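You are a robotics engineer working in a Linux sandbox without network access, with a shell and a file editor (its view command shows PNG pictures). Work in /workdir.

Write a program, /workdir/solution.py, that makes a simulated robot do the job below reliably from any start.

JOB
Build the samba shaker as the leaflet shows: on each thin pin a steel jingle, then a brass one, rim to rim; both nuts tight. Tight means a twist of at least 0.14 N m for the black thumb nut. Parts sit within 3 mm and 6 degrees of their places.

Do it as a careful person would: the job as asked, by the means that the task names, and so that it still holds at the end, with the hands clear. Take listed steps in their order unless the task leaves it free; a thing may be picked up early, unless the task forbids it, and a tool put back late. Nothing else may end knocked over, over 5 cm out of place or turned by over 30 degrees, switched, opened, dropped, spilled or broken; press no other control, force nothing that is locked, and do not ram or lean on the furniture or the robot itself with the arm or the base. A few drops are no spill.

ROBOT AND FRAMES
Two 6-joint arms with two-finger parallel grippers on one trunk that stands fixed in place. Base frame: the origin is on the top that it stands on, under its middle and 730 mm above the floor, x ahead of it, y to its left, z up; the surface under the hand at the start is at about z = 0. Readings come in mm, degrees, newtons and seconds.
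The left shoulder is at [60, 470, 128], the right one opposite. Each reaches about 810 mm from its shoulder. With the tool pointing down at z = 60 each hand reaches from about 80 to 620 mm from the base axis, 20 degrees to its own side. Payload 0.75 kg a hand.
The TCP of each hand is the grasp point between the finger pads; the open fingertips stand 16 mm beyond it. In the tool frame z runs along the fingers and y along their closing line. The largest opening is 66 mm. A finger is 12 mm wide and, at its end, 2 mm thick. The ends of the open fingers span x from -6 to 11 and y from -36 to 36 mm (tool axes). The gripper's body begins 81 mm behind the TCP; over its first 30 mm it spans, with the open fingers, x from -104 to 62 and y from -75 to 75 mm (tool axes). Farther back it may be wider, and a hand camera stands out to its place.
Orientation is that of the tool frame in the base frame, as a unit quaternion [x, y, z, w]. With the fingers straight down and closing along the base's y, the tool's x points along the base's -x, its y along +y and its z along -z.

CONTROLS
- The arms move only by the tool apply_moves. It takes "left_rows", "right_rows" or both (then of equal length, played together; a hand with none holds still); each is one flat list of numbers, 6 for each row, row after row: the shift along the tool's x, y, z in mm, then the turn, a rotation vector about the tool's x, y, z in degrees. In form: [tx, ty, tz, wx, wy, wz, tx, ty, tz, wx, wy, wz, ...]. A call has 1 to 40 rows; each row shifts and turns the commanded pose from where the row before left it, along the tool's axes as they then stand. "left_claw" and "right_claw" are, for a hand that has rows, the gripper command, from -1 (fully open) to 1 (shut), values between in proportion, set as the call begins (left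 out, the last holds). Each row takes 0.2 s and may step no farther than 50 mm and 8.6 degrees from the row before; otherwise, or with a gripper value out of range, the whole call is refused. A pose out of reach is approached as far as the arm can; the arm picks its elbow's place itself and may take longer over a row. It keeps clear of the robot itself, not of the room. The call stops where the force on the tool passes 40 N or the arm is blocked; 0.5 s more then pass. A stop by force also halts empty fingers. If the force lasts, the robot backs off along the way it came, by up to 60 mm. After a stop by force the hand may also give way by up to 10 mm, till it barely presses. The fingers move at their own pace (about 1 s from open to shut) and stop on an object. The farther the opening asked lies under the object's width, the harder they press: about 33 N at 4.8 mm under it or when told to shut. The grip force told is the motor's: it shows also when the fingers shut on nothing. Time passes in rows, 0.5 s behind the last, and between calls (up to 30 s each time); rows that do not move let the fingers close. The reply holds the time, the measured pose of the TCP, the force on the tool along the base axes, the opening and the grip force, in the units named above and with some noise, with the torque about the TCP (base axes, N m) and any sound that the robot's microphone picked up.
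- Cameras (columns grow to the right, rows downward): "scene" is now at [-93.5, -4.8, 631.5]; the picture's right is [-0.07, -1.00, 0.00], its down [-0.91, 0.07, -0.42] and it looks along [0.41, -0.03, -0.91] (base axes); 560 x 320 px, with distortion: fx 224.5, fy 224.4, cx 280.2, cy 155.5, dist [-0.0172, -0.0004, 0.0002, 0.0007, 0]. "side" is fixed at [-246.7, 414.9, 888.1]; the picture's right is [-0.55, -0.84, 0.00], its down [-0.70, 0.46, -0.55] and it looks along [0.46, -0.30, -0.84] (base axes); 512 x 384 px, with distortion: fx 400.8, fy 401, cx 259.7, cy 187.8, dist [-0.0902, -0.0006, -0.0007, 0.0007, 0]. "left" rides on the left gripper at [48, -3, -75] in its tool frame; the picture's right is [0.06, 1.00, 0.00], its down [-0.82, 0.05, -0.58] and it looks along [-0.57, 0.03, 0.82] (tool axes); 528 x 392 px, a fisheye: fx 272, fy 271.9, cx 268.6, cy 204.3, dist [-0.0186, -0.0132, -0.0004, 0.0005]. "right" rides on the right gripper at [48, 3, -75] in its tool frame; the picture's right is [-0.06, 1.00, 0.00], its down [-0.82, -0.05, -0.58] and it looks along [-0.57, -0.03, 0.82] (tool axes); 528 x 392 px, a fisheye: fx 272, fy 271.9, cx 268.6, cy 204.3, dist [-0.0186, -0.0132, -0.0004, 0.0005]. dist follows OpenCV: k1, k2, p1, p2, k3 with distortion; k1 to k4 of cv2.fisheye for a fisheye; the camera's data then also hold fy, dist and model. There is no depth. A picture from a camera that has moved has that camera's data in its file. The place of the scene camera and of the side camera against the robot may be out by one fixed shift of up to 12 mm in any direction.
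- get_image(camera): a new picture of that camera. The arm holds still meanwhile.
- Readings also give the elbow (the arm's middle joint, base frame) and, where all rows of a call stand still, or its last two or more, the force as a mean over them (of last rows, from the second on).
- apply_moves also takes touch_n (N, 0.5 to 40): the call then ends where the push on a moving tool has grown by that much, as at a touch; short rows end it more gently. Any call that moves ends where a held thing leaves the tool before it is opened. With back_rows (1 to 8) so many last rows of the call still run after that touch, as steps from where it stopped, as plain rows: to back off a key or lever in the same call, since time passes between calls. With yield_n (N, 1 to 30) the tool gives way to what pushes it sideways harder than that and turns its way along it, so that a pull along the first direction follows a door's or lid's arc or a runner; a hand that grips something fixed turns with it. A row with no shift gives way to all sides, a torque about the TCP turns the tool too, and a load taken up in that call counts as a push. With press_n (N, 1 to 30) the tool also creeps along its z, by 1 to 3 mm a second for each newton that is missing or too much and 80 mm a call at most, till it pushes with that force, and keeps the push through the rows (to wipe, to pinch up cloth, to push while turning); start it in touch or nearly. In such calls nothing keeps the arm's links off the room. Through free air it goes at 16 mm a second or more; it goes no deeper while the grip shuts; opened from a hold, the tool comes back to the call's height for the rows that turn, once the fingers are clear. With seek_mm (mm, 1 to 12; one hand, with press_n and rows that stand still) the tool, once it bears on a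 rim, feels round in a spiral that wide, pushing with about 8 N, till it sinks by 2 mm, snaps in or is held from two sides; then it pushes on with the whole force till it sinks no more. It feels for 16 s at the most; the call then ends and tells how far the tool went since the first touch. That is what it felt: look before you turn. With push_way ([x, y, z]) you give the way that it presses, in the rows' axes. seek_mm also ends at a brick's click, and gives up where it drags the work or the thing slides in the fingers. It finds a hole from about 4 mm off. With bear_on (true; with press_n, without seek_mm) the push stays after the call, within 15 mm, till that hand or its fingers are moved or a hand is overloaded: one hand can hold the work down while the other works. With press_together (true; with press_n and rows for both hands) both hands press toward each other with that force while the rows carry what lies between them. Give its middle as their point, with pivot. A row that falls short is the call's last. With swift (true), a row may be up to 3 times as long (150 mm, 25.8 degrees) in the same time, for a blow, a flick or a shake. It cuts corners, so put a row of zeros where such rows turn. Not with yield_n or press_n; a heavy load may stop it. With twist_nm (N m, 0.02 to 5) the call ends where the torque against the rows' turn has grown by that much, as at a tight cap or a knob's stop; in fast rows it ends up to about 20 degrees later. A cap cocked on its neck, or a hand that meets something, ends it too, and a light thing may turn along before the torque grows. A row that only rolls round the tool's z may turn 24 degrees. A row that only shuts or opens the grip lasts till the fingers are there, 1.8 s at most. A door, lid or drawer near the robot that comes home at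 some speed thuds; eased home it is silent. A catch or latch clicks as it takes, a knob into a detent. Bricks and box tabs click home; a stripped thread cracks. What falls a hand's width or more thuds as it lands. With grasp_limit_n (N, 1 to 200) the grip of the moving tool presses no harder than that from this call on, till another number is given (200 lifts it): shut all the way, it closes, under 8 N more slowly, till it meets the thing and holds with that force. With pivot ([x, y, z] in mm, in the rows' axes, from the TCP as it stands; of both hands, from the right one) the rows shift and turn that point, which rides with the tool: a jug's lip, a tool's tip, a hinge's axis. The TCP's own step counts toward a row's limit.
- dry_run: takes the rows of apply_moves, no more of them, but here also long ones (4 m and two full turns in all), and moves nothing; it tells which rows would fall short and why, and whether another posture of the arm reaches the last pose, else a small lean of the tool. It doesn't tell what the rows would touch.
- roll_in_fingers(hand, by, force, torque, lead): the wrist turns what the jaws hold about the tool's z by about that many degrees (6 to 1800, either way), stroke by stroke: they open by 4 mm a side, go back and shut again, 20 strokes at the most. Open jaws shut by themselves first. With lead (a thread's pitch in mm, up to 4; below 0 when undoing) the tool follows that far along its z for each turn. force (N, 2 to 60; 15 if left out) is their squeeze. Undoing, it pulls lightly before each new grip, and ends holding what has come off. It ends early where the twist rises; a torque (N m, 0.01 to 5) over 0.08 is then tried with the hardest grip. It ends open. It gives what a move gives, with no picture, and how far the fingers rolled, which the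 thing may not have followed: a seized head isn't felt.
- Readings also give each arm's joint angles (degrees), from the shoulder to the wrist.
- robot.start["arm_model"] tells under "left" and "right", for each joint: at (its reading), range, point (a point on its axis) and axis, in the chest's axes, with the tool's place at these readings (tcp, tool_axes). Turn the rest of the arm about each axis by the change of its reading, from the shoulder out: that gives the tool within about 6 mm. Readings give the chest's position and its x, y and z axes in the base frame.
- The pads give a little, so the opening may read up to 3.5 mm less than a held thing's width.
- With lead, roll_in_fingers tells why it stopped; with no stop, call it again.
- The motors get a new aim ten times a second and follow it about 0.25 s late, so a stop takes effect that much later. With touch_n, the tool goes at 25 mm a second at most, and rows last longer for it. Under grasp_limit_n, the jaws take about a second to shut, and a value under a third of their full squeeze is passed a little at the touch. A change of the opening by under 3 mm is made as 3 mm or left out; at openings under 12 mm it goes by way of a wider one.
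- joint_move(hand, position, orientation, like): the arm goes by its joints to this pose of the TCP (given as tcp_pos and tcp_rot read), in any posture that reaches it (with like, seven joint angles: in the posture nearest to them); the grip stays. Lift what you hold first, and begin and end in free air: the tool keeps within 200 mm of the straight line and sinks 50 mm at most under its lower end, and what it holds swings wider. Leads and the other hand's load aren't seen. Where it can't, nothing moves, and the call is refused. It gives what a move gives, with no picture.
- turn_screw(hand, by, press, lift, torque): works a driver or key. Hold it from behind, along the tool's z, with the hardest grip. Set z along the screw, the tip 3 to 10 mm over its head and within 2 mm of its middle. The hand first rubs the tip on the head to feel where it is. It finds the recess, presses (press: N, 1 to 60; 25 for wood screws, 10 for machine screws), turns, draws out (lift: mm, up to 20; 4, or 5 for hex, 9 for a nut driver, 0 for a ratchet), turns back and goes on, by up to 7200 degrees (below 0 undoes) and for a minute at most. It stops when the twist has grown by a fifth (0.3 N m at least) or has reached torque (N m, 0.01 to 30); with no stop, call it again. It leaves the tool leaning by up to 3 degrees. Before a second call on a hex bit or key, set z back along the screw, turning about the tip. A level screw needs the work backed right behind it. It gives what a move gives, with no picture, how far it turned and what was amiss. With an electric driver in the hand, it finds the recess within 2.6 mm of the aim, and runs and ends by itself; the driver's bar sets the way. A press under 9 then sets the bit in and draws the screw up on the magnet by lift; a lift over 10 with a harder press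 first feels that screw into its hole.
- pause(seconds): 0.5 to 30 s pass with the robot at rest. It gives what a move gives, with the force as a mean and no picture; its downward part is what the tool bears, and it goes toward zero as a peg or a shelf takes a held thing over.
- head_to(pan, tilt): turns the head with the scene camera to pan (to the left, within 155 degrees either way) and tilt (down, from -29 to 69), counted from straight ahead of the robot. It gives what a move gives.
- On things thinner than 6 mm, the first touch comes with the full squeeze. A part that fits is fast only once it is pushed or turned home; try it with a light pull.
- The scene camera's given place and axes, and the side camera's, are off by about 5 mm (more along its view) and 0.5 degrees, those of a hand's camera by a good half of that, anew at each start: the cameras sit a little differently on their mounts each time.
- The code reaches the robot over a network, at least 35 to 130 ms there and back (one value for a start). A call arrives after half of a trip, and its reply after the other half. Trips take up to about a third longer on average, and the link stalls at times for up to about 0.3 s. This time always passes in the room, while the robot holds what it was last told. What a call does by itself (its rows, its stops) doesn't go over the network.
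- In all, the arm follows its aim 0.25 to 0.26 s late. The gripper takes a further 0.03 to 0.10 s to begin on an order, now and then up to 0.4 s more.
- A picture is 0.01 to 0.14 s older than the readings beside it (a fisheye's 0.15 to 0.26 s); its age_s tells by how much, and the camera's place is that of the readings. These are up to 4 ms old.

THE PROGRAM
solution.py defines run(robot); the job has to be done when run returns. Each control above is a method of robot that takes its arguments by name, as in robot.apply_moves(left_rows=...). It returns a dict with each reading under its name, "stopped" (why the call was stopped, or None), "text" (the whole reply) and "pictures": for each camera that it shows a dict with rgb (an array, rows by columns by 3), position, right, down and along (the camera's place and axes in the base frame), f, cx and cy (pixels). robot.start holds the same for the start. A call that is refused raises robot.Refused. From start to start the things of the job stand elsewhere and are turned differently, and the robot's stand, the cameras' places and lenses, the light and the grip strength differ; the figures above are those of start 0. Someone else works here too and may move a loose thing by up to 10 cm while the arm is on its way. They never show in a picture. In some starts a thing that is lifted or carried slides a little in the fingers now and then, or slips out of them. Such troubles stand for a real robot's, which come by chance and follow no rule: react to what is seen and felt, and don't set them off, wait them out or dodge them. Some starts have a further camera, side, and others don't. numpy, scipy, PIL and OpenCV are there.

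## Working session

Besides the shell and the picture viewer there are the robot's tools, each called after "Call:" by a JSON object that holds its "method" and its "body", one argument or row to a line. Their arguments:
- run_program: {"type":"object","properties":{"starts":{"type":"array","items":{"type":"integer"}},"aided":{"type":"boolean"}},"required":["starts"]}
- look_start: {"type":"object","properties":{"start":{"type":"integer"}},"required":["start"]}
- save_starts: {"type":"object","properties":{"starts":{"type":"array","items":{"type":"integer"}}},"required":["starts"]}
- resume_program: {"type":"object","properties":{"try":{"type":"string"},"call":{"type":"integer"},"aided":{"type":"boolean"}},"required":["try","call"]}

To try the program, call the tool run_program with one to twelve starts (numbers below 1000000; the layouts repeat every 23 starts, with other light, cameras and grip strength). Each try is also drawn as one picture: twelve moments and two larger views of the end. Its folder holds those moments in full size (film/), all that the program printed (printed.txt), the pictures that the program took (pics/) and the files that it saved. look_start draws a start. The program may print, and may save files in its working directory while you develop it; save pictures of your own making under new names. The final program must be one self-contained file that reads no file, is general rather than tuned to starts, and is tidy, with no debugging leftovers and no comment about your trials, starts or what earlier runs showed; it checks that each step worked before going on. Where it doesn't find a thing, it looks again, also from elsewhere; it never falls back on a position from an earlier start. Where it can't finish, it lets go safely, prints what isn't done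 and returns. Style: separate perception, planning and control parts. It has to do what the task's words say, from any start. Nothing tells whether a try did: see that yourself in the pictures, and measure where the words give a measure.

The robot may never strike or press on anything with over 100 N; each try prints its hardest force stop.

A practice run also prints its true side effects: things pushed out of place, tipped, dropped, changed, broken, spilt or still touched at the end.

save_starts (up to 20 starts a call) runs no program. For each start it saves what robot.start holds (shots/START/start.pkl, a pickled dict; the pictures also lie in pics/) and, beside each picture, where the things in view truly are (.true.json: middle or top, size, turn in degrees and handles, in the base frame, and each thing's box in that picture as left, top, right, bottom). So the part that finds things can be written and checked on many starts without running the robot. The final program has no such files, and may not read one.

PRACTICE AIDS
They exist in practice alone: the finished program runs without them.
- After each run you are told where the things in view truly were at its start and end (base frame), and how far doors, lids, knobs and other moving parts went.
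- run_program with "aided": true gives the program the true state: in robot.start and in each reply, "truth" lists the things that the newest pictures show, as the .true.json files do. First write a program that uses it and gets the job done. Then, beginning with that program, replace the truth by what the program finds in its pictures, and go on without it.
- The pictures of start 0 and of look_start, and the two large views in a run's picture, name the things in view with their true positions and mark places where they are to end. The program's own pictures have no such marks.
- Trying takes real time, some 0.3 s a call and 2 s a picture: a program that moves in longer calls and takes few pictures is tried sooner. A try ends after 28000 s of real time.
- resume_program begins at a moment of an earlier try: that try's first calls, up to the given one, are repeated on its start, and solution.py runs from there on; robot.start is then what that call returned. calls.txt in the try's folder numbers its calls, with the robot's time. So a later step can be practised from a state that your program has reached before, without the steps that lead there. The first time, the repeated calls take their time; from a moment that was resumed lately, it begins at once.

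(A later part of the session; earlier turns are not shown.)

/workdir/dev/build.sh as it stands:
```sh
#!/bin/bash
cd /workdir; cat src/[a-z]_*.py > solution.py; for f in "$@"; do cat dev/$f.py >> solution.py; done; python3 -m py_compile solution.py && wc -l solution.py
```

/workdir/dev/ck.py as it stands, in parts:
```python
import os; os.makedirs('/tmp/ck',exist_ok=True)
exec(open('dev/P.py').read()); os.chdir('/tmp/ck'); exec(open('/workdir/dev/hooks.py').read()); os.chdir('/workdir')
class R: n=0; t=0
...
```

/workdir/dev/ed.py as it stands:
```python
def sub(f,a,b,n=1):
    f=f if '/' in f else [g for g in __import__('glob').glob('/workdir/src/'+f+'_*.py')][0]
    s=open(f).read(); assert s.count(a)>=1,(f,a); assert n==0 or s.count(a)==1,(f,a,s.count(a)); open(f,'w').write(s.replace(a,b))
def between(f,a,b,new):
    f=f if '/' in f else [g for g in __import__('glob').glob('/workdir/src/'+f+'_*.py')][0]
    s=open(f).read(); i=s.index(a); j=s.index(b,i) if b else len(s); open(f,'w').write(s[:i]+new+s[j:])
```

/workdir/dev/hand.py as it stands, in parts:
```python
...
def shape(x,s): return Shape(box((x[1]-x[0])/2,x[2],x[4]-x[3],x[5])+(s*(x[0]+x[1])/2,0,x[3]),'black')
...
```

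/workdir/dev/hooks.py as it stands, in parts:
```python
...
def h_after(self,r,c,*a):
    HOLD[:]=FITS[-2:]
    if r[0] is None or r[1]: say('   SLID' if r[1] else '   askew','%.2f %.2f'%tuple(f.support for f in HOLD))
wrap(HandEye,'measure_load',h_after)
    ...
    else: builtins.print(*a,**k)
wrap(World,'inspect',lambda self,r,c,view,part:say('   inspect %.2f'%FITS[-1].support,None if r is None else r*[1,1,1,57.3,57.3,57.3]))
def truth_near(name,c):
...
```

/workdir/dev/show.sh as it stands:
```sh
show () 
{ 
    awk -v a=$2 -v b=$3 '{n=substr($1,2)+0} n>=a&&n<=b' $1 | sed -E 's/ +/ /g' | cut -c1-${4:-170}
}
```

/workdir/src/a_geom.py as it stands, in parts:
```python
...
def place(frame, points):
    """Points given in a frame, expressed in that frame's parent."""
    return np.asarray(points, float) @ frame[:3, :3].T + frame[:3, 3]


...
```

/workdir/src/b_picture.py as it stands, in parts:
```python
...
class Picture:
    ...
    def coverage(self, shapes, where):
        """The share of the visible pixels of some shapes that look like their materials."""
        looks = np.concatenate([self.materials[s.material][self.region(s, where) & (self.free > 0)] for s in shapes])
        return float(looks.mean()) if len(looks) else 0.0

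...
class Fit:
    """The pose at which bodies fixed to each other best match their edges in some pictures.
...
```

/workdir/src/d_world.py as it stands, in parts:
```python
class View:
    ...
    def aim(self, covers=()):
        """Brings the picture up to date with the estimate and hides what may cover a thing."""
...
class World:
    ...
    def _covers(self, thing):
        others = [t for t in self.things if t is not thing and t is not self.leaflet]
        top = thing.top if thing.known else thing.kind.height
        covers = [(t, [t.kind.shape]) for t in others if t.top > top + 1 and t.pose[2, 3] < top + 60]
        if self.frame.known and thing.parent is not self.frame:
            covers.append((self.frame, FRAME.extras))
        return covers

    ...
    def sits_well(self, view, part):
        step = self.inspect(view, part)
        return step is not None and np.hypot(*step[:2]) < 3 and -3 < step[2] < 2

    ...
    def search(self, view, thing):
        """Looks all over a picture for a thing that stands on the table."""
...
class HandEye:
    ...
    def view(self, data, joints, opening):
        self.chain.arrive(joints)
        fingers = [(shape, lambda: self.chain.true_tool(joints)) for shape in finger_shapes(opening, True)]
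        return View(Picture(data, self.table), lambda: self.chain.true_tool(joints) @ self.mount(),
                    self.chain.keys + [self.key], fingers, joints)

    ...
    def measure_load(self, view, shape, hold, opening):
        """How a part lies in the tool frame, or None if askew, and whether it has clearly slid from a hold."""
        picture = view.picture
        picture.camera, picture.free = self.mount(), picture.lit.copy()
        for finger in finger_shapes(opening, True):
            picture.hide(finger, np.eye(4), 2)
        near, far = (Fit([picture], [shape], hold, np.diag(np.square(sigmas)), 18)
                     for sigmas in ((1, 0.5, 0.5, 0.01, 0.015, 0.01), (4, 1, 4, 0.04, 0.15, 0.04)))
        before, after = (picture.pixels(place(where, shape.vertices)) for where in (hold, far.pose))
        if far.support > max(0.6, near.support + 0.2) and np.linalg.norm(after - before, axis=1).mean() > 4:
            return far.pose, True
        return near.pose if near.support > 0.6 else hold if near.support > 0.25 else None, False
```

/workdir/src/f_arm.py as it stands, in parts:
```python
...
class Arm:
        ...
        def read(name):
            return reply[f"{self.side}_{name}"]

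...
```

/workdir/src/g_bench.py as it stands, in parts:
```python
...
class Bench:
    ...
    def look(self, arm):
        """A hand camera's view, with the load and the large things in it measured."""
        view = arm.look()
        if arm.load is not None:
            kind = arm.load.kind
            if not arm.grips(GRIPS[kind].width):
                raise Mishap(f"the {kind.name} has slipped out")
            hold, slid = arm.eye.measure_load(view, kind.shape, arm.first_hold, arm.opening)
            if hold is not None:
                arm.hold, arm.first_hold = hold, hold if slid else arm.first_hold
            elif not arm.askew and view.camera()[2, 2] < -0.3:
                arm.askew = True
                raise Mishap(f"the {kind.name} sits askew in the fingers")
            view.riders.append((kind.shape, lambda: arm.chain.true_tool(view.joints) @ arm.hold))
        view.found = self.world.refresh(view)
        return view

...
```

```bash
cd /workdir && rm -rf src_bak6 && cp -r src src_bak6 && python3 - <<'E'
exec(open('dev/ed.py').read())
between('d','''    def sits_well(self, view, part):''','''    def search(self, view, thing):''','''    def sits_well(self, view, part):
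        shift = self.inspect(view, part)
        return shift is not None and np.hypot(*shift[:2]) < 3 and -3 < shift[2] < 2

    def inspect(self, view, part):
        """How far a part's middle is seen to be off its place; None if the part isn't near there."""
        picture, middle = view.aim(self._covers(part)), part.kind.shape.vertices.mean(0)
        spread = np.diag(np.r_[2.5, 2.5, 2, 0.08, 0.08, 0.02] ** 2)
        fit = Fit([picture], [part.kind.shape], part.pose, spread, 12)
        if fit.shown >= 12 and fit.support > 0.5 and picture.coverage(part.kind.shapes, fit.pose) > 0.33:
            return place(fit.pose, middle) - place(part.pose, middle)
        return None

''')
E
cat dev/ed.py; sed -n '/def sits_well/,/def search/p' src/d_world.py; . dev/show.sh; show runs/025_start14/log.txt 100 260 200
```

```text
def sub(f,a,b,n=1):
    f=f if '/' in f else [g for g in __import__('glob').glob('/workdir/src/'+f+'_*.py')][0]
    s=open(f).read(); assert s.count(a)>=1,(f,a); assert n==0 or s.count(a)==1,(f,a,s.count(a)); open(f,'w').write(s.replace(a,b))
def between(f,a,b,new):
    f=f if '/' in f else [g for g in __import__('glob').glob('/workdir/src/'+f+'_*.py')][0]
    s=open(f).read(); i=s.index(a); j=s.index(b,i) if b else len(s); open(f,'w').write(s[:i]+new+s[j:])
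    def sits_well(self, view, part):
        shift = self.inspect(view, part)
        return shift is not None and np.hypot(*shift[:2]) < 3 and -3 < shift[2] < 2

    def inspect(self, view, part):
        """How far a part's middle is seen to be off its place; None if the part isn't near there."""
        picture, middle = view.aim(self._covers(part)), part.kind.shape.vertices.mean(0)
        spread = np.diag(np.r_[2.5, 2.5, 2, 0.08, 0.08, 0.02] ** 2)
        fit = Fit([picture], [part.kind.shape], part.pose, spread, 12)
        if fit.shown >= 12 and fit.support > 0.5 and picture.coverage(part.kind.shapes, fit.pose) > 0.33:
            return place(fit.pose, middle) - place(part.pose, middle)
        return None

    def search(self, view, thing):
[101] look left z 104 peg 0.84 | rai 0.86 [-0.2 0.3 1. ] | fra 0.94 [-0.6 0.3 -0.1]
[101] inspect 0.64 [-1. -0.4 -1.7 1.2 0.7 -0. ]
[101] PLAN t=163 steel jingle at -40 mm along the frame cost 2.4 left tilt 0 from [286.2 280.5 24. ] head 315 180 to [195. -1.1 12. ] 
[104] look left z 102 peg 0.99 | rai 0.75 [0.5 0.1 0.6] | fra 0.70 [-0.9 0.4 0.3]
[104] measure ste 0.77 [ 0. 0.1 -0.2]
[107] look left z 55 peg 0.98 | rai 0.75 [0.6 0.1 0.5] | fra 0.60 [-0.6 -0. 0.3]
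[107] measure ste 0.87 [-0.1 -0.1 -0.1]
[109] settle True 1 [ 0.3 -1. 0.7] rot [-0.2 -0.4 -0. ]
[110] opening 0 -> 43.7
[113] look left z 103 hold 0.75/0.72 [ 3. 0.1 15.4] tilt [-0.7 0.3] peg 0.99 | fra 0.66 [-0.5 -0. 0.1]
[116] look left z 103 hold 0.67/0.66 [ 2.9 0.3 15.3] tilt [-0.4 0.1] peg 0.79 | rai 0.93 [ 0.4 -0.4 0.3] | fra 0.73 [-0.7 0.5 0.4]
[120] look left z 74 hold 0.49/0.56 [ 4.4 -0. 15.7] tilt [-0.4 0.2] peg 0.81 | rai!!! 0.83 [-1.1 0.3 1.3] | fra 0.97 [-0.2 0.2 -0.2]
[127] settle False 7 [ 0.8 -1.6 8.1] rot [-1.6 0.5 0.7]
[130] dip [ 0.1 -1. 1. ] rot [-0.7 0.8 0.7] F [-1.6 4.4 5.3]
[130] PECK steel jingle False gap 39.0
[133] look left z 72 hold 0.45/0.52 [ 4.4 -0. 15.7] tilt [-0.4 0.2] peg 0.79 | rai!!! 0.87 [-0.5 0.7 1.4] | fra 0.99 [-0.1 0.1 -0.1]
[134] settle True 1 [-0.1 -1.2 6.5] rot [-0.6 0.2 0.2]
[137] dip [-0.4 -0.4 1.1] rot [-0. 0.5 0.3] F [0.3 2. 7. ]
[137] PECK steel jingle False gap 39.1
[140] look left z 72 hold 0.46/0.55 [ 4.4 -0. 15.7] tilt [-0.4 0.2] peg 0.80 | rai!!! 0.82 [-0.4 0.8 1.3] | fra 0.98 [ 0.2 0.3 -0.1]
[142] settle True 2 [ 0. -1.2 5.3] rot [-1. -0.3 -0. ]
[144] dip [-0.4 -0.5 0.8] rot [-0.5 -0. 0. ] F [0.1 2.4 4.8]
[144] PECK steel jingle False gap 38.8
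[148] look left z 102 hold 0.67/0.71 [ 2.9 0.2 15.6] tilt [-0.8 0.1] peg 0.82 | rai 0.96 [ 0.1 -0. 0.2] | fra 0.99 [-0.4 0.3 0.4]
[152] look left z 74 hold 0.48/0.53 [ 4.4 -0. 15.7] tilt [-0.4 0.2] peg 0.83 | rai!!! 0.84 [-1. 1. 1.4] | fra 0.96 [-0.1 0.1 -0.2]
[157] settle True 5 [ 0.5 -1.3 8.7] rot [-1.3 -0.1 -0. ]
[161] dip [ -0.2 0.8 -10. ] rot [0.6 0.5 0. ] F [-0.7 1.7 0.3]
[162] push [0.5 0.3 1.2] F [ 0.5 -1.1 2.2]
[164] look left z 31 hold 0.58/0.64 [ 4.4 -0. 15.7] tilt [-0.4 0.2] peg 0.79 | rai!!! 0.77 [-1.5 0.6 1.8] | fra 0.97 [ 0.2 -0.7 -0. ]
[164] PECK steel jingle True gap 3.3
[165] opening 54 -> 53.7
[168] look left z 103 peg 0.86 | rai!!! 0.83 [-0.7 0.7 0.8] | fra 0.94 [-0.4 -0.2 -0.2]
[168] inspect 0.76 [-1.1 -0.4 -0.9 0.8 3.3 -0. ]
[168] PLAN t=239 steel jingle at +40 mm along the frame cost 2.4 left tilt 0 from [359.4 363.3 24. ] head 330 180 to [199.9 78.9 12. ] 
[171] look left z 103 peg 0.81 | rai 0.95 [ 0.2 0.5 -0.9] | fra!!! 0.38 [-19. 8.1 0.1]
[171] measure ste 0.76 [-0.4 0.6 -0.3]
[174] look left z 55 peg 0.82 
[174] measure ste 0.68 [ 0.1 0. -0. ]
[176] settle True 1 [ 0. -0.1 -0.3] rot [0. 0.2 0.1]
[177] opening 0 -> 45.1
[180] look left z 102 hold 0.81/0.83 [ 2.8 0.1 14.5] tilt [ 0.3 -0.1] peg 0.82 | rai 0.93 [ 0.6 0.4 -0.5] | fra!!! 0.46 [-18.5 7.7 0.1]
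[183] look left z 99 hold 0.58/0.76 [ 3.5 0. 14.7] tilt [ 0.2 -0.1] peg 1.00 | rai!!! 0.80 [-0.2 0. 0.8] | fra 1.00 [0.6 0.6 0.5]
[185] STOPPED apply_moves stopped in row 3 (left hand): the held thing left the tool; the commanded pose is now the measured one
[185] ! Trying again: stopped in row 3 (left hand): the held thing left the tool; the commanded pose is now the measur
[186] opening 54 -> 54.3
[187] opening 62.3 -> 62.4
[191] overview missing ['steel jingle']
[192] overview missing ['steel jingle']
[193] opening 66 -> 65.9
[196] look left z 104 rai 0.89 [0.1 0.2 0.5] | fra 0.67 [-0.1 -1.6 0.5]
[199] look left z 105 peg 0.87 | rai 0.88 [-0.3 0. 0.3] | fra 0.77 [-0.6 -0.6 -0.4]
[202] look left z 107 peg 0.96 | rai 0.94 [-0.3 0.3 0.3] | fra 0.84 [0.4 0.5 0.3]
[205] look left z 107 rai 0.99 [-0.4 -0.1 0.1] | fra 0.86 [-0.2 0.3 0.1]
[205] IDENT steel jingle True [200.2 80.1 14.9] lean 0 | 0.85@0 0.79@177 0.41@32 | truth [205, 78, 16] tilt 0 yaw -165
[205] PLAN t=300 steel jingle at +95 mm along the frame cost 2.4 left tilt 0 from [363.2 285.1 24. ] head 330 180 to [203.5 133.9 12. ] 
[208] look left z 103 peg 0.89 | rai 0.91 [ 0.7 -0. 0.3]
[208] measure ste 0.78 [ 0.2 0.8 -0.2]
[211] look left z 55 peg 0.95 | rai 0.82 [0.3 0.4 0.3]
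[211] measure ste 0.82 [ 0.2 0.1 -0.3]
[215] settle True 3 [ 0.9 0. -0.5] rot [ 0.1 -0.1 0.1]
[216] opening 0 -> 45.1
[219] look left z 103 hold 0.65/0.63 [ 2.9 0.1 14.4] tilt [-0. 0.] peg 0.93 | rai 0.90 [ 0.6 -0.4 0.6]
[222] look left z 100 hold 0.57/0.65 [ 4.3 -0. 14.5] tilt [-0.1 0.1] peg 1.00 | raiWIDE 1.00 [ 1.1 -0. -0.7] | fra 0.68 [-0.8 0.3 0.4]
[226] look left z 72 hold 0.54/0.55 [ 4.3 -0. 14.5] tilt [-0.1 0.1] peg 0.82 | rai 0.90 [-0.7 0. 0.2] | fra 0.94 [-0.2 -0.2 -0.2]
[230] settle True 4 [ 0.4 -1.4 7.8] rot [-0.8 -0.3 -0.2]
[235] dip [-0.9 -0. 0.5] rot [ 0.1 0.6 -1.2] F [-2.4 1.7 4.7]
[235] PECK steel jingle False gap 38.5
[238] look left z 72 hold 0.57/0.56 [ 4.3 -0. 14.5] tilt [-0.1 0.1] peg 0.83 | rai 0.90 [-0.3 0.1 0.3] | fra 0.94 [ 0.1 -0.1 -0.4]
[239] settle True 1 [ 0.5 -1.1 7.1] rot [-1.1 -0.4 -0.2]
[244] dip [ 0.3 -0.2 0.6] rot [-0.1 0. -1.1] F [-1.8 3. 6.6]
[244] PECK steel jingle False gap 38.6
[247] look left z 71 hold 0.58/0.63 [ 4.3 -0. 14.5] tilt [-0.1 0.1] peg 0.80 | rai 0.89 [-0.2 0.2 0.5] | fra 0.92 [ 0.1 0.2 -0.2]
[250] settle True 3 [ 0.6 -0.9 6.7] rot [-1. -0.5 -0.6]
[255] dip [-0.4 -0.2 0.7] rot [-0.2 -0. -0.5] F [-2.1 3. 5.1]
[255] PECK steel jingle False gap 38.7
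[259] look left z 98 hold 0.55/0.67 [ 4.3 -0. 14.5] tilt [-0.1 0.1] peg 1.00 | rai 1.00 [ 1.1 -0.1 0.2] | fra 0.71 [-0.9 0.3 0. ]
```

```bash
cd /workdir && python3 - <<'E'
exec(open('dev/ed.py').read())
sub('d','''"""How a part lies in the tool frame, or None if askew, and whether it has clearly slid from a hold."""''','''"""The fit of a held part in the tool frame, and whether the part has clearly slid from a hold."""''')
sub('d','''        if far.support > max(0.6, near.support + 0.2) and np.linalg.norm(after - before, axis=1).mean() > 4:
            return far.pose, True
        return near.pose if near.support > 0.6 else hold if near.support > 0.25 else None, False
''','''        slid = far.support > max(0.6, near.support + 0.2) and np.linalg.norm(after - before, axis=1).mean() > 4
        return far if slid else near, slid
''')
sub('g','''            hold, slid = arm.eye.measure_load(view, kind.shape, arm.first_hold, arm.opening)
            if hold is not None:
                arm.hold, arm.first_hold = hold, hold if slid else arm.first_hold
            elif not arm.askew and view.camera()[2, 2] < -0.3:
''','''            fit, slid = arm.eye.measure_load(view, kind.shape, arm.first_hold, arm.opening)
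            if fit.support > 0.6:
                arm.hold, arm.first_hold = fit.pose, fit.pose if slid else arm.first_hold
            elif fit.support < 0.25 and not arm.askew and view.camera()[2, 2] < -0.3:
''')
sub('dev/hooks.py',"if r[0] is None or r[1]:","if r[0].support<0.25 or r[1]:")
sub('dev/hooks.py',"None if r is None else r*[1,1,1,57.3,57.3,57.3]","r")
E
. dev/show.sh; show runs/025_start17/log.txt 740 830 200 | grep -v settle; echo; show runs/025_start21/log.txt 517 560 200
```

```text
[741] look left z 80 fra 0.90 [ 0.5 0.2 -0.1] | rai 0.96 [-0.1 -0.1 0.4]
[745] opening 0 -> 20.5
[746] roll 273 False at -125 M 0.01 F [-0.6 3.3 -0.1]
[747] opening 33 -> 32.7
[748] roll -273 False at 146 M -0.03 F [ 0.5 1.7 -1. ]
[750] look left z 79 fra 0.91 [ 0.2 -0.1 -0.1] | rai 0.97 [ 0. -0.3 0.4]
[754] opening 0 -> 20.5
[755] roll 273 False at -125 M 0.02 F [-0.2 3.2 0.6]
[756] opening 33 -> 32.7
[757] roll -271 False at 145 M -0.06 F [1.3 0.2 0.7]
[759] look left z 79 fra 0.93 [ 1.2 -0.9 -0.1] | rai 0.97 [ 0.3 -0.2 0.3]
[763] opening 0 -> 20.8
[764] roll 273 False at -126 M 0.19 F [ 0.1 5.1 -1.4]
[765] opening 33 -> 32.7
[766] roll -272 False at 145 M -0.06 F [ 0.1 -0.1 -0.3]
[768] look left z 79 fra 0.88 [ 0.8 -0.4 -0.1] | rai 0.97 [ 0.1 -0.3 0.4]
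[772] opening 0 -> 20.5
[773] roll 273 True at 142 M -0.11 F [ 0.7 -0.6 -0.4]
[774] roll 3 False at 140 M 0.18 F [-1. -3.4 0.7]
[775] roll 3 False at 137 M 0.03 F [-0.7 -2.5 0.9]
[776] roll 3 False at 134 M 0.09 F [-0.8 -0.9 0.8]
[777] roll 3 False at 131 M 0.1 F [-1.6 -0.4 -0.1]
[778] roll 3 False at 128 M 0.16 F [-0.5 -1.7 -0.5]
[779] roll 3 False at 125 M 0.14 F [-0.1 -1.3 0.7]
[780] STOPPED apply_moves stopped in row 2 (left hand): the held thing left the tool; the commanded pose is now the measured one
[780] ! Trying again: stopped in row 2 (left hand): the held thing left the tool; the commanded pose is now the measur
[781] opening 35.7 -> 35.6
[783] opening 32 -> 32.0
[788] overview missing []
[791] look right z 107 peg 0.84 | fra 0.67 [ 0.2 1. -0.2] | rai 0.99 [-0.1 -0.4 0.3]
[794] look right z 52 fra 0.68 [ 0.2 0.3 -0.1] | rai 0.94 [ 0.1 -0.9 0. ] | spa 1.00 [0.6 0.4 0.3]
[798] opening 0 -> 27.7
[801] look left z 102 peg 1.00 | fra 0.98 [ 1.6 0.8 -0.3] | rai 0.80 [-0.6 0. -0.3]
[801] inspect 0.88 [ -0. -2.3 -0.6 -10.6 -0.4 -0.1]
[803] roll -80 False at 146 M -0.08 F [-1.1 0.8 0.5]
[805] look left z 74 fra 0.86 [ 0.4 0.1 -0.1] | rai 0.95 [-0.1 -0.4 0.6]
[809] opening 0 -> 20.5
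[810] roll 273 True at 136 M -0.19 F [-1.1 -0.7 2. ]
[811] roll 3 False at 134 M 0.24 F [ 1.2 1.2 -2.8]
[812] roll 3 False at 132 M 0.28 F [ 0.4 1.2 -0.1]
[813] roll 3 False at 129 M 0.29 F [-0.9 0.3 -0.2]
[814] roll 3 False at 126 M 0.34 F [-0.8 -0.7 -2.9]
[815] roll 3 False at 123 M 0.3 F [ 0. -0.5 -2.7]
[816] roll 3 False at 119 M 0.25 F [-0.2 -0.1 -3.2]
[817] roll 3 False at 117 M 0.27 F [-0.8 0.3 -0.5]
[818] roll 3 False at 114 M 0.18 F [-0.6 -2.3 -2. ]
[819] roll 3 False at 110 M 0.15 F [-1.9 -0.5 0.1]
[819] snug 0.24 friction 0.08 level 52.0
[820] opening 33 -> 33.3
[823] opening 48 -> 47.5
[827] look left z 103 peg 0.98 | fra 0.99 [ 2.4 0.7 -0.2] | rai 0.83 [-0.5 0. 0. ]
[827] inspect 0.73 [ 0.1 -0.5 -0.5 -4.8 -0.9 0. ]
[828] opening 55.5 -> 55.4
[829] opening 41.3 -> 41.2

[517] look left z 103 peg 0.86 | peg 0.97 | rai 0.79 [-0.2 0.2 0.6] | fra 0.75 [-0.1 -0. 0.3] | spa!!! 0.47 [-0.4 0.3 -0.3] | spa 0.88 [-0.1 0.4 -0.2]
[517] inspect 0.88 [-0.1 -0. -0.6 -0.3 1.8 0. ]
[517] PLAN t=717 rail at +0 mm along the frame cost 5.3 right tilt 13 from [455.1 -44.1 0. ] head 0 0 to [294.8 -56.4 42. ] 
[521] look right z 103 peg 0.76 | raiWIDE 0.89 [-0.6 5.3 0.2] | fra 0.94 [ 0.9 -0.1 -0.5] | spa 0.91 [-1.4 1.4 0.6]
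[524] look right z 31 peg 0.70 | rai 0.90 [ 0.1 -0.1 0.7] | fra 1.00 [ 0.4 -0. -0.5]
[525] settle True 0 [-0.5 -0.6 -0.7] rot [-0. 0.1 -0. ]
[526] opening 0 -> 35.5
[529] look right z 96 hold 0.74/0.73 [ 4.4 -0.1 17.1] tilt [-13. 0.1] peg 0.77 | fra 0.91 [ 0.4 -0.1 -0.3] | spa 0.91 [-1.3 0.8 0.7]
[533] look right z 103 hold 0.77/0.76 [ 4.3 -0. 17.2] tilt [-12.8 0.1] spa!!! 0.69 [-0. 1. 0.3]
[533] ! Trying again: the frame is not where it was
[535] overview missing []
[538] look right z 105 hold 0.80/0.78 [ 4.3 -0. 17.2] tilt [-12.8 0.1] spa 0.78 [-0.1 0.6 -0. ]
[542] look right z 86 hold 0.86/0.86 [ 4.8 -0. 17. ] tilt [-12.8 0.1] peg 0.90 
[547] settle True 5 [0.6 0.4 5.2] rot [ 0.5 -0.6 -0. ]
[551] dip [-0.7 -0. -9.7] rot [-0.4 0.2 0. ] F [-0.1 1. 0.7]
[552] push [-0.8 -0.3 -0.9] F [0.3 0.1 1.3]
[554] dip [-0.2 0.8 0.3] rot [ 0.3 -0.1 0.1] F [-0.3 -2.2 8.7]
[556] look right z 60 hold 0.89/0.88 [ 4.5 -0. 17.1] tilt [-13.4 0.2] peg 0.84 
[556] PECK rail True gap 0.1
[557] opening 44 -> 43.6
[560] look right z 104 peg 0.96 | rai 0.95 [-0. 1.1 0.5]
[560] inspect 0.94 [ 0. -0. 0.5 -0.5 0.2 -0. ]
[560] PLAN t=777 thumb nut at -135 mm along the frame cost 1.6 right tilt 0 from [ 11.2 -288.9 0. ] head 105 315 to [ 292.3 -189.8 57.4] 
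```

```bash
cd /workdir && cat dev/x3.py; cat src/e_plan.py
```

```text
# ---- injected drops
RNG=None; DROPPED=set()
_travel=Arm.travel
def travel(self,room,goal,**o):
    global RNG
    if RNG is None: RNG=np.random.default_rng(int(abs(REC.start['left_tcp_pos'][0])*10))
    p=self.load
    if p is not None and id(p) not in DROPPED:
        DROPPED.add(id(p))
        if RNG.random()<{STEEL:.5,BRASS:.5,SPACER:.7,NUT:1,RAIL:.6}[p.kind]:
            self.rise(); ps=plan_route(self.chain,room,self.joints,goal,hand_points(self.opening))
            self.drive(ps[:int(RNG.uniform(.15,.95)*len(ps))+1])
            try: self.line(self.tool@pose(rotation=turn(RNG.normal(0,.02 if p.kind is RAIL else .13,3))))
            except Mishap: pass
            self.set_opening(66); self.note(self.robot.pause(seconds=1.5))
            raise Mishap('DROP %s at %s'%(p.kind.name,self.load_pose[:3,3]))
    return _travel(self,room,goal,**o)
Arm.travel=travel


# ======================================================================================
# PLANNING: grasps, clearances and routes
# ======================================================================================

TOOL_DOWN = np.diag([-1.0, 1.0, -1.0])
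REACH = 586.0
MAST = np.array([-55.0, 0.0])
CLEAR_HEIGHT = 84.0
TILTS = np.radians([0, 7, 13, 19, 25])
ALL_TILTS = np.radians(np.arange(-180, 180, 5))


class Grip:
    """Where a kind of part is gripped: at which height, by which point of the tool, and how wide."""

    def __init__(self, height, tool_point, width, opening):
        self.height, self.tool_point = height, np.array(tool_point, float)
        self.width, self.opening = width, opening


GRIPS = {STEEL: Grip(4.5, (3.5, 0, 10.5), 46, 60), BRASS: Grip(2.5, (3.5, 0, 10.7), 46, 60),
         SPACER: Grip(21, (3.5, 0, 9), 16, 34), RAIL: Grip(5, (4, 0, 12.5), 36, 54),
         NUT: Grip(14.5, (0, 0, 10), 22, 40), FRAME: Grip(10, (4, 0, 10), 28, 48)}


def tool_pose(point, heading, tilt=0.0, tool_point=(0, 0, 0)):
    """The tool over a point, its camera looking along heading and its fingers leaning that way."""
    rotation = turn(UP * heading) @ turn((0, -tilt, 0)) @ TOOL_DOWN
    return pose(point - rotation @ tool_point, rotation)


def heading_of(tool):
    return float(np.arctan2(tool[1, 1], tool[0, 1]) - np.pi / 2)


def grasp_pose(kind, where, heading, tilt, floor=0.0):
    """The tool's pose for gripping a part, with the fingertips just off a floor at the lowest.

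    Heading and tilt count in the part's own frame."""
    grip = GRIPS[kind]
    tool = where @ tool_pose(UP * grip.height, heading, tilt, grip.tool_point)
    lowest = place(tool, [(x, y * grip.opening, FINGERTIP) for x in (-1, 9) for y in (-0.5, 0.5)])[:, 2].min()
    return shifted(tool, UP * max(0, floor + 1.2 - lowest))


def backed_off(tool, distance):
    """The tool drawn up from a grasp as steeply as it can be without moving along its closing line."""
    return shifted(tool, unit(UP - tool[2, 1] * tool[:3, 1]) * distance)


HAND_CORNERS = np.array([(x, y, -81) for x in (-45, 45) for y in (-75, 75)] + [(-104, y, -81) for y in (-30, 30)]
                        + [(68, y, -68) for y in (-22, 22)] + [(x, 0, -150) for x in (-104, 68)])


def hand_points(opening):
    """Points on the surface of the fingers, the gripper's body and the wrist, in the tool frame."""
    points = []
    for back in (0, 4, 9, 15, 22, 30, 38, 47, 57, 68, 80):
        for x in np.linspace(-1 - 0.35 * back, 9 + 0.19 * back, 3 + back // 20):
            for y in opening / 2 + np.linspace(0, 2 + 0.45 * back, 2 + back // 20):
                points += [(x, y, FINGERTIP - back), (x, -y, FINGERTIP - back)]
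    for z in (-81, -111):
        points += [(x, y, z) for x in np.linspace(-45, 45, 4) for y in np.linspace(-75, 75, 7)]
        points += [(x, y, z) for x in (-104, -75, 64) for y in (-30, 0, 30)]
    points += [(68, y, -68) for y in (-22, 0, 22)]
    return np.vstack([points, lathe((50, -150), (45, -210))[::6]])


class Room:
    """What stands in the hands' way, as convex bodies that reach down to the table."""

    NORMALS = unit(np.vstack([lathe((1, 0))[::3], lathe((1, 0.51), (1, -0.3))[::6], [UP]]))
    ROBOT = ([foot.vertices for foot in ROBOT_FEET] + [np.vstack([lathe((28, 0)), lathe((28, 560)) - (170, 0, 0)])]
             + [lathe((80, 0), (80, 150)) + (60, y, 0) for y in (-470, 470)])

    def __init__(self, things):
        bodies = [(np.eye(4), vertices) for vertices in self.ROBOT]
        for thing in things:
            kind, where = thing.kind, thing.pose
            if kind.period:
                bodies += [(where, shape.vertices) for shape in kind.shapes + kind.extras]
            else:
                bodies.append((np.eye(4), place(where, kind.body)))
        self.bodies = [(inverse(where), (vertices @ self.NORMALS.T).max(0)) for where, vertices in bodies]

    def clearance(self, points):
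        """The least distance of each set of points (the last but one axis) from everything."""
        least = np.full(points.shape[:-2], 99.0)
        flat = points.reshape(-1, 3)
        middle = flat.mean(0)
        radius = np.linalg.norm(flat - middle, axis=1).max()
        for local, extents in self.bodies:
            if (place(local, middle) @ self.NORMALS.T - extents).max() < radius + 30:
                least = np.minimum(least, (place(local, points) @ self.NORMALS.T - extents).max(-1).min(-1))
        return least


def within_reach(chain, tool):
    """Whether the wrist is neither too far nor too near, and the forearm keeps off the mast."""
    span = place(tool, (0, 0, -chain.WRIST)) - chain.shoulder
    to_mast = MAST - chain.shoulder[:2]
    passing = span[:2] * np.clip(to_mast @ span[:2] / (span[:2] @ span[:2]), 0, 1)
    return np.linalg.norm(span) < REACH and np.hypot(*span[:2]) > 105 and np.linalg.norm(to_mast - passing) > 92


def reined_in(chain, tool, reach=REACH + 10):
    """The tool drawn toward the shoulder as far as the arm's length asks for."""
    span = place(tool, (0, 0, -chain.WRIST)) - chain.shoulder
    longest = np.sqrt(max(reach ** 2 - span[2] ** 2, 200 ** 2))
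    return shifted(tool, span * (1, 1, 0) * min(0, longest / np.hypot(*span[:2]) - 1))


def drawn_clear(chain, room, tool):
    """The nearest pose toward the shoulder at which an open hand is in reach and clear of everything."""
    inward = (chain.shoulder - tool[:3, 3]) * (1, 1, 0)
    options = [shifted(tool, unit(inward) * pull) for pull in np.arange(0, max(np.linalg.norm(inward) - 170, 1), 15)]
    return next((option for option in options if within_reach(chain, option)
                 and room.clearance(place(option, hand_points(66))) > 10), options[-1])


def outward(chain, point):
    """The heading from an arm's shoulder to a point."""
    return float(np.arctan2(*(point - chain.shoulder)[1::-1]))


def carry_pose(tool, kind=None, hold=None):
    """The pose straight over a tool pose at which the hand and its load clear everything."""
    lowest = place(tool, np.vstack([HAND_CORNERS, (4, 0, FINGERTIP + 3)]))[:, 2].min()
    if kind is not None:
        lowest = min(lowest, place(tool @ hold, kind.body)[:, 2].min())
    return shifted(tool, UP * max(0, CLEAR_HEIGHT - lowest))


def best_grasp(chain, room, kind, where, tilt, opening, floor=0.0, overlap=3.0):
    """The cost and heading of the best way to hold a part at a place; the cost may be infinite.

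    The fingers may have to edge other things aside by `overlap` at the most."""
    natural, options = outward(chain, where[:3, 3]), []
    for heading in np.radians(np.arange(0, 360, 180 if kind.period else 15)):
        tool = grasp_pose(kind, where, heading, tilt, floor)
        roll = abs(wrapped(heading_of(tool) - natural))
        if roll < 2.6 and abs(tool[2, 1]) < 0.55 and place(tool, HAND_CORNERS)[:, 2].min() > 7:
            if within_reach(chain, carry_pose(tool, kind, inverse(tool) @ where)):
                options.append((roll + (angle_between(tool[:3, 2], -UP) / 18) ** 2 + 25 * tool[2, 1] ** 2, heading, tool))
    if options:
        points = hand_points(opening)
        gaps = room.clearance(np.array([place(tool, points) for _, _, tool in options]))
        costs = np.array([option[0] for option in options]) + 0.15 * np.maximum(0, 9 - gaps) ** 2
        for index in (i for i in np.argsort(costs) if gaps[i] > -overlap):
            _, heading, tool = options[index]
            if all(chain.attains(chain.posture(p), p, 0.1) for p in (tool, carry_pose(tool))):
                return costs[index], heading
    return np.inf, 0.0


def plan_lookout(chain, room, tool, frame):
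    """The tool rolled about its axis so that the frame's bar runs across the camera's picture."""
    def cost(option):
        heading = heading_of(option)
        roll = abs(wrapped(heading - outward(chain, tool[:3, 3])))
        gap = room.clearance(place(option, hand_points(46)))
        return (3 * abs(np.cos(heading - yaw_of(frame))) + 0.5 * np.linalg.norm(step_between(tool, option))
                + 0.15 * max(0, 12 - gap) ** 2 + 10 * (roll > 2.6))

    return min((tool @ flat_pose(0, 0, angle) for angle in np.radians(np.arange(-120, 121, 10))), key=cost)


def plan_sweep(chain, room, where):
    """The headings between which the hand can roll round a nut, clockwise from the first."""
    headings = outward(chain, where[:3, 3]) + np.radians(np.arange(150, -151, -10))
    where = pose(where[:3, 3])
    gaps = room.clearance(np.array([place(grasp_pose(NUT, where, h, 0), hand_points(36)) for h in headings]))
    runs = [list(run) for free, run in itertools.groupby(range(len(gaps)), lambda i: gaps[i] > min(4, gaps.max() - 1))
            if free]
    widest = max(runs, key=len)
    return headings[widest[0]], headings[widest[-1]]


def plan_roles(arms, room, nut, handle):
    """Which arm turns a nut and which holds the frame by a handle, with that grasp's tilt; None if they can't."""
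    options = [(best_grasp(holder.chain, room, FRAME, handle, tilt, GRIPS[FRAME].opening)[0]
                + np.linalg.norm(nut[:3, 3] - driver.chain.shoulder) / 50, driver, holder, tilt)
               for (driver, holder), tilt in itertools.product(itertools.permutations(arms), TILTS)
               if within_reach(driver.chain, carry_pose(grasp_pose(NUT, nut, 0, 0)))]
    best = min(options, key=lambda option: option[0], default=(np.inf,))
    return best[1:] if best[0] < np.inf else None


def plan_viewpoints(chain, spot):
    """Poses from which a hand's camera sees a spot from three sides and from above."""
    natural = outward(chain, spot[:3, 3])
    span = max(np.linalg.norm((spot[:3, 3] - chain.shoulder)[:2]), 220)
    over = place(flat_pose(*chain.shoulder[:2], natural), (span, 0, CLEAR_HEIGHT + 22))
    return [tool_pose(over, natural + side, tool_point=(-short, 0, 0))
            for side, short in ((-1.3, 60), (-0.3, 60), (0.5, 0), (1.3, 60))]


class Transfer:
    """One arm's way of taking a part from one place to another: its seat, or a spot on the table."""

    def __init__(self, cost=np.inf, arm=None, tilt=0.0, take=0.0, give=0.0, spot=None, opening=66.0):
        self.cost, self.arm, self.tilt, self.spot, self.opening = cost, arm, tilt, spot, opening
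        self.take_heading, self.give_heading = take, give


def held_pose(transfer, where):
    """The tool's pose that brings the held part to a pose."""
    hold, tool = transfer.arm.hold, tool_pose(np.zeros(3), transfer.give_heading, transfer.tilt)
    rotation = turn_onto((tool @ hold)[:3, 2], UP) @ tool[:3, :3]
    if transfer.arm.load.kind.period:
        rotation = turn(UP * wrapped(-yaw_of(rotation @ hold[:3, :3]), np.pi)) @ rotation
    return where @ pose(-rotation @ hold[:3, 3], rotation)


def free_spots(room, kind, yaw, arms, count):
    """The poses on the table that best leave room round a part and suit the arms, each with its cost."""
    spots = np.mgrid[70:480:25, -425:426:25, 0:1].reshape(3, -1).T.astype(float)
    body = lathe((kind.width / 2, 1), (kind.width / 2, kind.height))[::4]
    body = np.vstack([body + (x, 0, 0) for x in np.linspace(-0.5, 0.5, 7) * (kind.length - kind.width)])
    gaps = room.clearance(spots[:, None] + place(flat_pose(0, 0, yaw), body))
    spans = np.max([np.linalg.norm(spots - arm.chain.shoulder * (1, 1, 0), axis=1) for arm in arms], 0)
    ranks = np.maximum(abs(spans - 380), 60) + 4 * np.maximum(0, 35 - gaps) - 0.7 * gaps
    return [(flat_pose(*spots[i, :2], yaw), 0.1 * max(0, 30 - gaps[i])) for i in np.argsort(ranks)[:count] if gaps[i] > 10]


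class TransferPlanner:
    """The ways of bringing one part nearer to a target."""

    def __init__(self, arms, room, part, target):
        self.arms, self.room, self.part, self.kind, self.target = arms, room, part, part.kind, target
        self.grip = GRIPS[self.kind]

    def taking(self, arm, source, floor, tilt):
        """The cost, heading and opening of the best grasp; those like the ones that have failed cost more.

        A part that is hemmed in is taken with the fingers barely open, even if they brush its neighbours."""
        best = (np.inf, 0.0, 0.0)
        for opening, overlap, risk in ((self.grip.opening, 3, 0), (self.grip.width + 7, 9, 6)):
            if risk < best[0]:
                cost, heading = best_grasp(arm.chain, self.room, self.kind, source, tilt, opening, floor, overlap)
                best = min(best, (cost + risk, heading, opening))
        return best[0] + 6 * sum(t.arm is arm and abs(t.tilt - tilt) < 0.15 for t in self.part.failed_grasps), *best[1:]

    def cheapest(self, goals, tilts, start=None):
        """The best transfer from the part's place, or another start, to one of some poses with a cost of their own."""
        best = Transfer()
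        source, floor = (self.part.pose, self.part.floor) if start is None else (start, 0.0)
        for arm, tilt in itertools.product(self.arms, tilts):
            taking, take, opening = self.taking(arm, source, floor, tilt)
            for goal, cost in goals:
                cost += taking + sum(np.linalg.norm(p[:3, 3] - arm.chain.shoulder) for p in (source, goal)) / 400
                if cost < best.cost:
                    giving, give = best_grasp(arm.chain, self.room, self.kind, goal, tilt, self.grip.width + 8)
                    if cost + giving < best.cost:
                        best = Transfer(cost + giving, arm, tilt, take, give, goal, opening)
        return best

    def mounting(self):
        """Takes the part straight to its seat."""
        transfer = self.cheapest([(self.target, 0)], TILTS)
        transfer.spot = None
        return transfer

    def relay(self):
        """Stands the part upright on a spot of the table from which it can be mounted."""
        spots = [entry for users in [self.arms] + [[arm] for arm in self.arms]
                 for entry in free_spots(self.room, self.kind, yaw_of(self.target), users, 3 * len(users))]
        goals = [(spot, cost + self.cheapest([(self.target, 0)], TILTS, spot).cost) for spot, cost in spots]
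        return self.cheapest(goals, TILTS if self.part.pose[2, 2] > 0.99 else ALL_TILTS)

    def tipping(self):
        """Lays a fallen part on its side, with room to right it; a jingle is let go on edge and tips over."""
        if self.part.pose[2, 2] > 0.7:
            return Transfer()
        lean, heights = (np.radians(65), (45, 58)) if self.kind in PEG_LEVELS else (np.pi / 2, (self.kind.width / 2,))
        goals = [(pose(spot[:3, 3] + UP * height, leaning(outward(arm.chain, spot[:3, 3]) + bearing, lean)), cost + height)
                 for arm in self.arms for spot, cost in free_spots(self.room, self.kind, 0, [arm], 3)
                 for bearing, height in itertools.product((-1.3, 1.3), heights)]
        return self.cheapest(goals, ALL_TILTS)


def plan_set_down(arm, room):
    """The tool's pose that puts a held part down where it can be gripped anew, upright if that can be done."""
    kind, tilt, options = arm.load.kind, np.arctan2(-arm.hold[0, 2], -arm.hold[2, 2]), [(np.inf, None)]
    for spot, cost in free_spots(room, kind, yaw_of(arm.load_pose), [arm], 20):
        giving, heading = best_grasp(arm.chain, room, kind, spot, tilt, GRIPS[kind].opening)
        options.append((cost + giving + np.linalg.norm((spot - arm.tool)[:2, 3]) / 200,
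                        held_pose(Transfer(arm=arm, tilt=tilt, give=heading), spot)))
        plain = tool_pose(spot[:3, 3], outward(arm.chain, spot[:3, 3]))
        if within_reach(arm.chain, carry_pose(plain)) and not kind.period:
            lowest = min(place(plain @ arm.hold, kind.body)[:, 2].min(), -FINGERTIP - 1)
            options.append((cost + 100, shifted(plain, -UP * lowest)))
    return min(options, key=lambda option: option[0])[1]


def plan_route(chain, room, start, goal, points):
    """Postures from start to a goal pose, drawn in and raised as far as the room asks for."""
    end = chain.posture(goal)
    first = chain.true_tool(start)
    count = int(max(np.linalg.norm(goal[:3, 3] - first[:3, 3]) / 30, abs(end - start).max() / 0.1,
                    abs(end - start)[[0, 5]].sum() / 0.11, abs(end - start)[0] * 550 / 34)) + 1
    shares = np.arange(1, count + 1) / count
    guesses = [start + share * (end - start) for share in shares]
    best = None
    for pull, lift in ((0, 0), (0, 40), (50, 30), (110, 60)):
        tools = []
        for share, joints in zip(shares, guesses):
            tool, bulge = chain.true_tool(joints), min(1, 3 * share, 3 - 3 * share)
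            tool[2, 3] = first[2, 3] + share * (goal[2, 3] - first[2, 3]) + lift * bulge
            inward = (chain.shoulder - tool[:3, 3]) * (1, 1, 0)
            tool = shifted(tool, unit(inward) * bulge * np.clip(np.linalg.norm(inward) - 200, 0, pull))
            tools.append(reined_in(chain, tool) if share < 1 else goal)
        gaps = [room.clearance(place(tool, points)) for tool in tools]
        score = min(min(gaps), 12)
        if best is None or score > best[0] + 1:
            best = score, tools
        if score >= min(12, gaps[-1] - 1):
            break
    route = [chain.solve(tool, joints, chain.true_tool) for tool, joints in zip(best[1], guesses)]
    return [joints if chain.attains(joints, tool) else guess for joints, tool, guess in zip(route, best[1], guesses)]
```

```bash
cd /workdir && dev/build.sh hooks x3
```

```text
2334 solution.py
```

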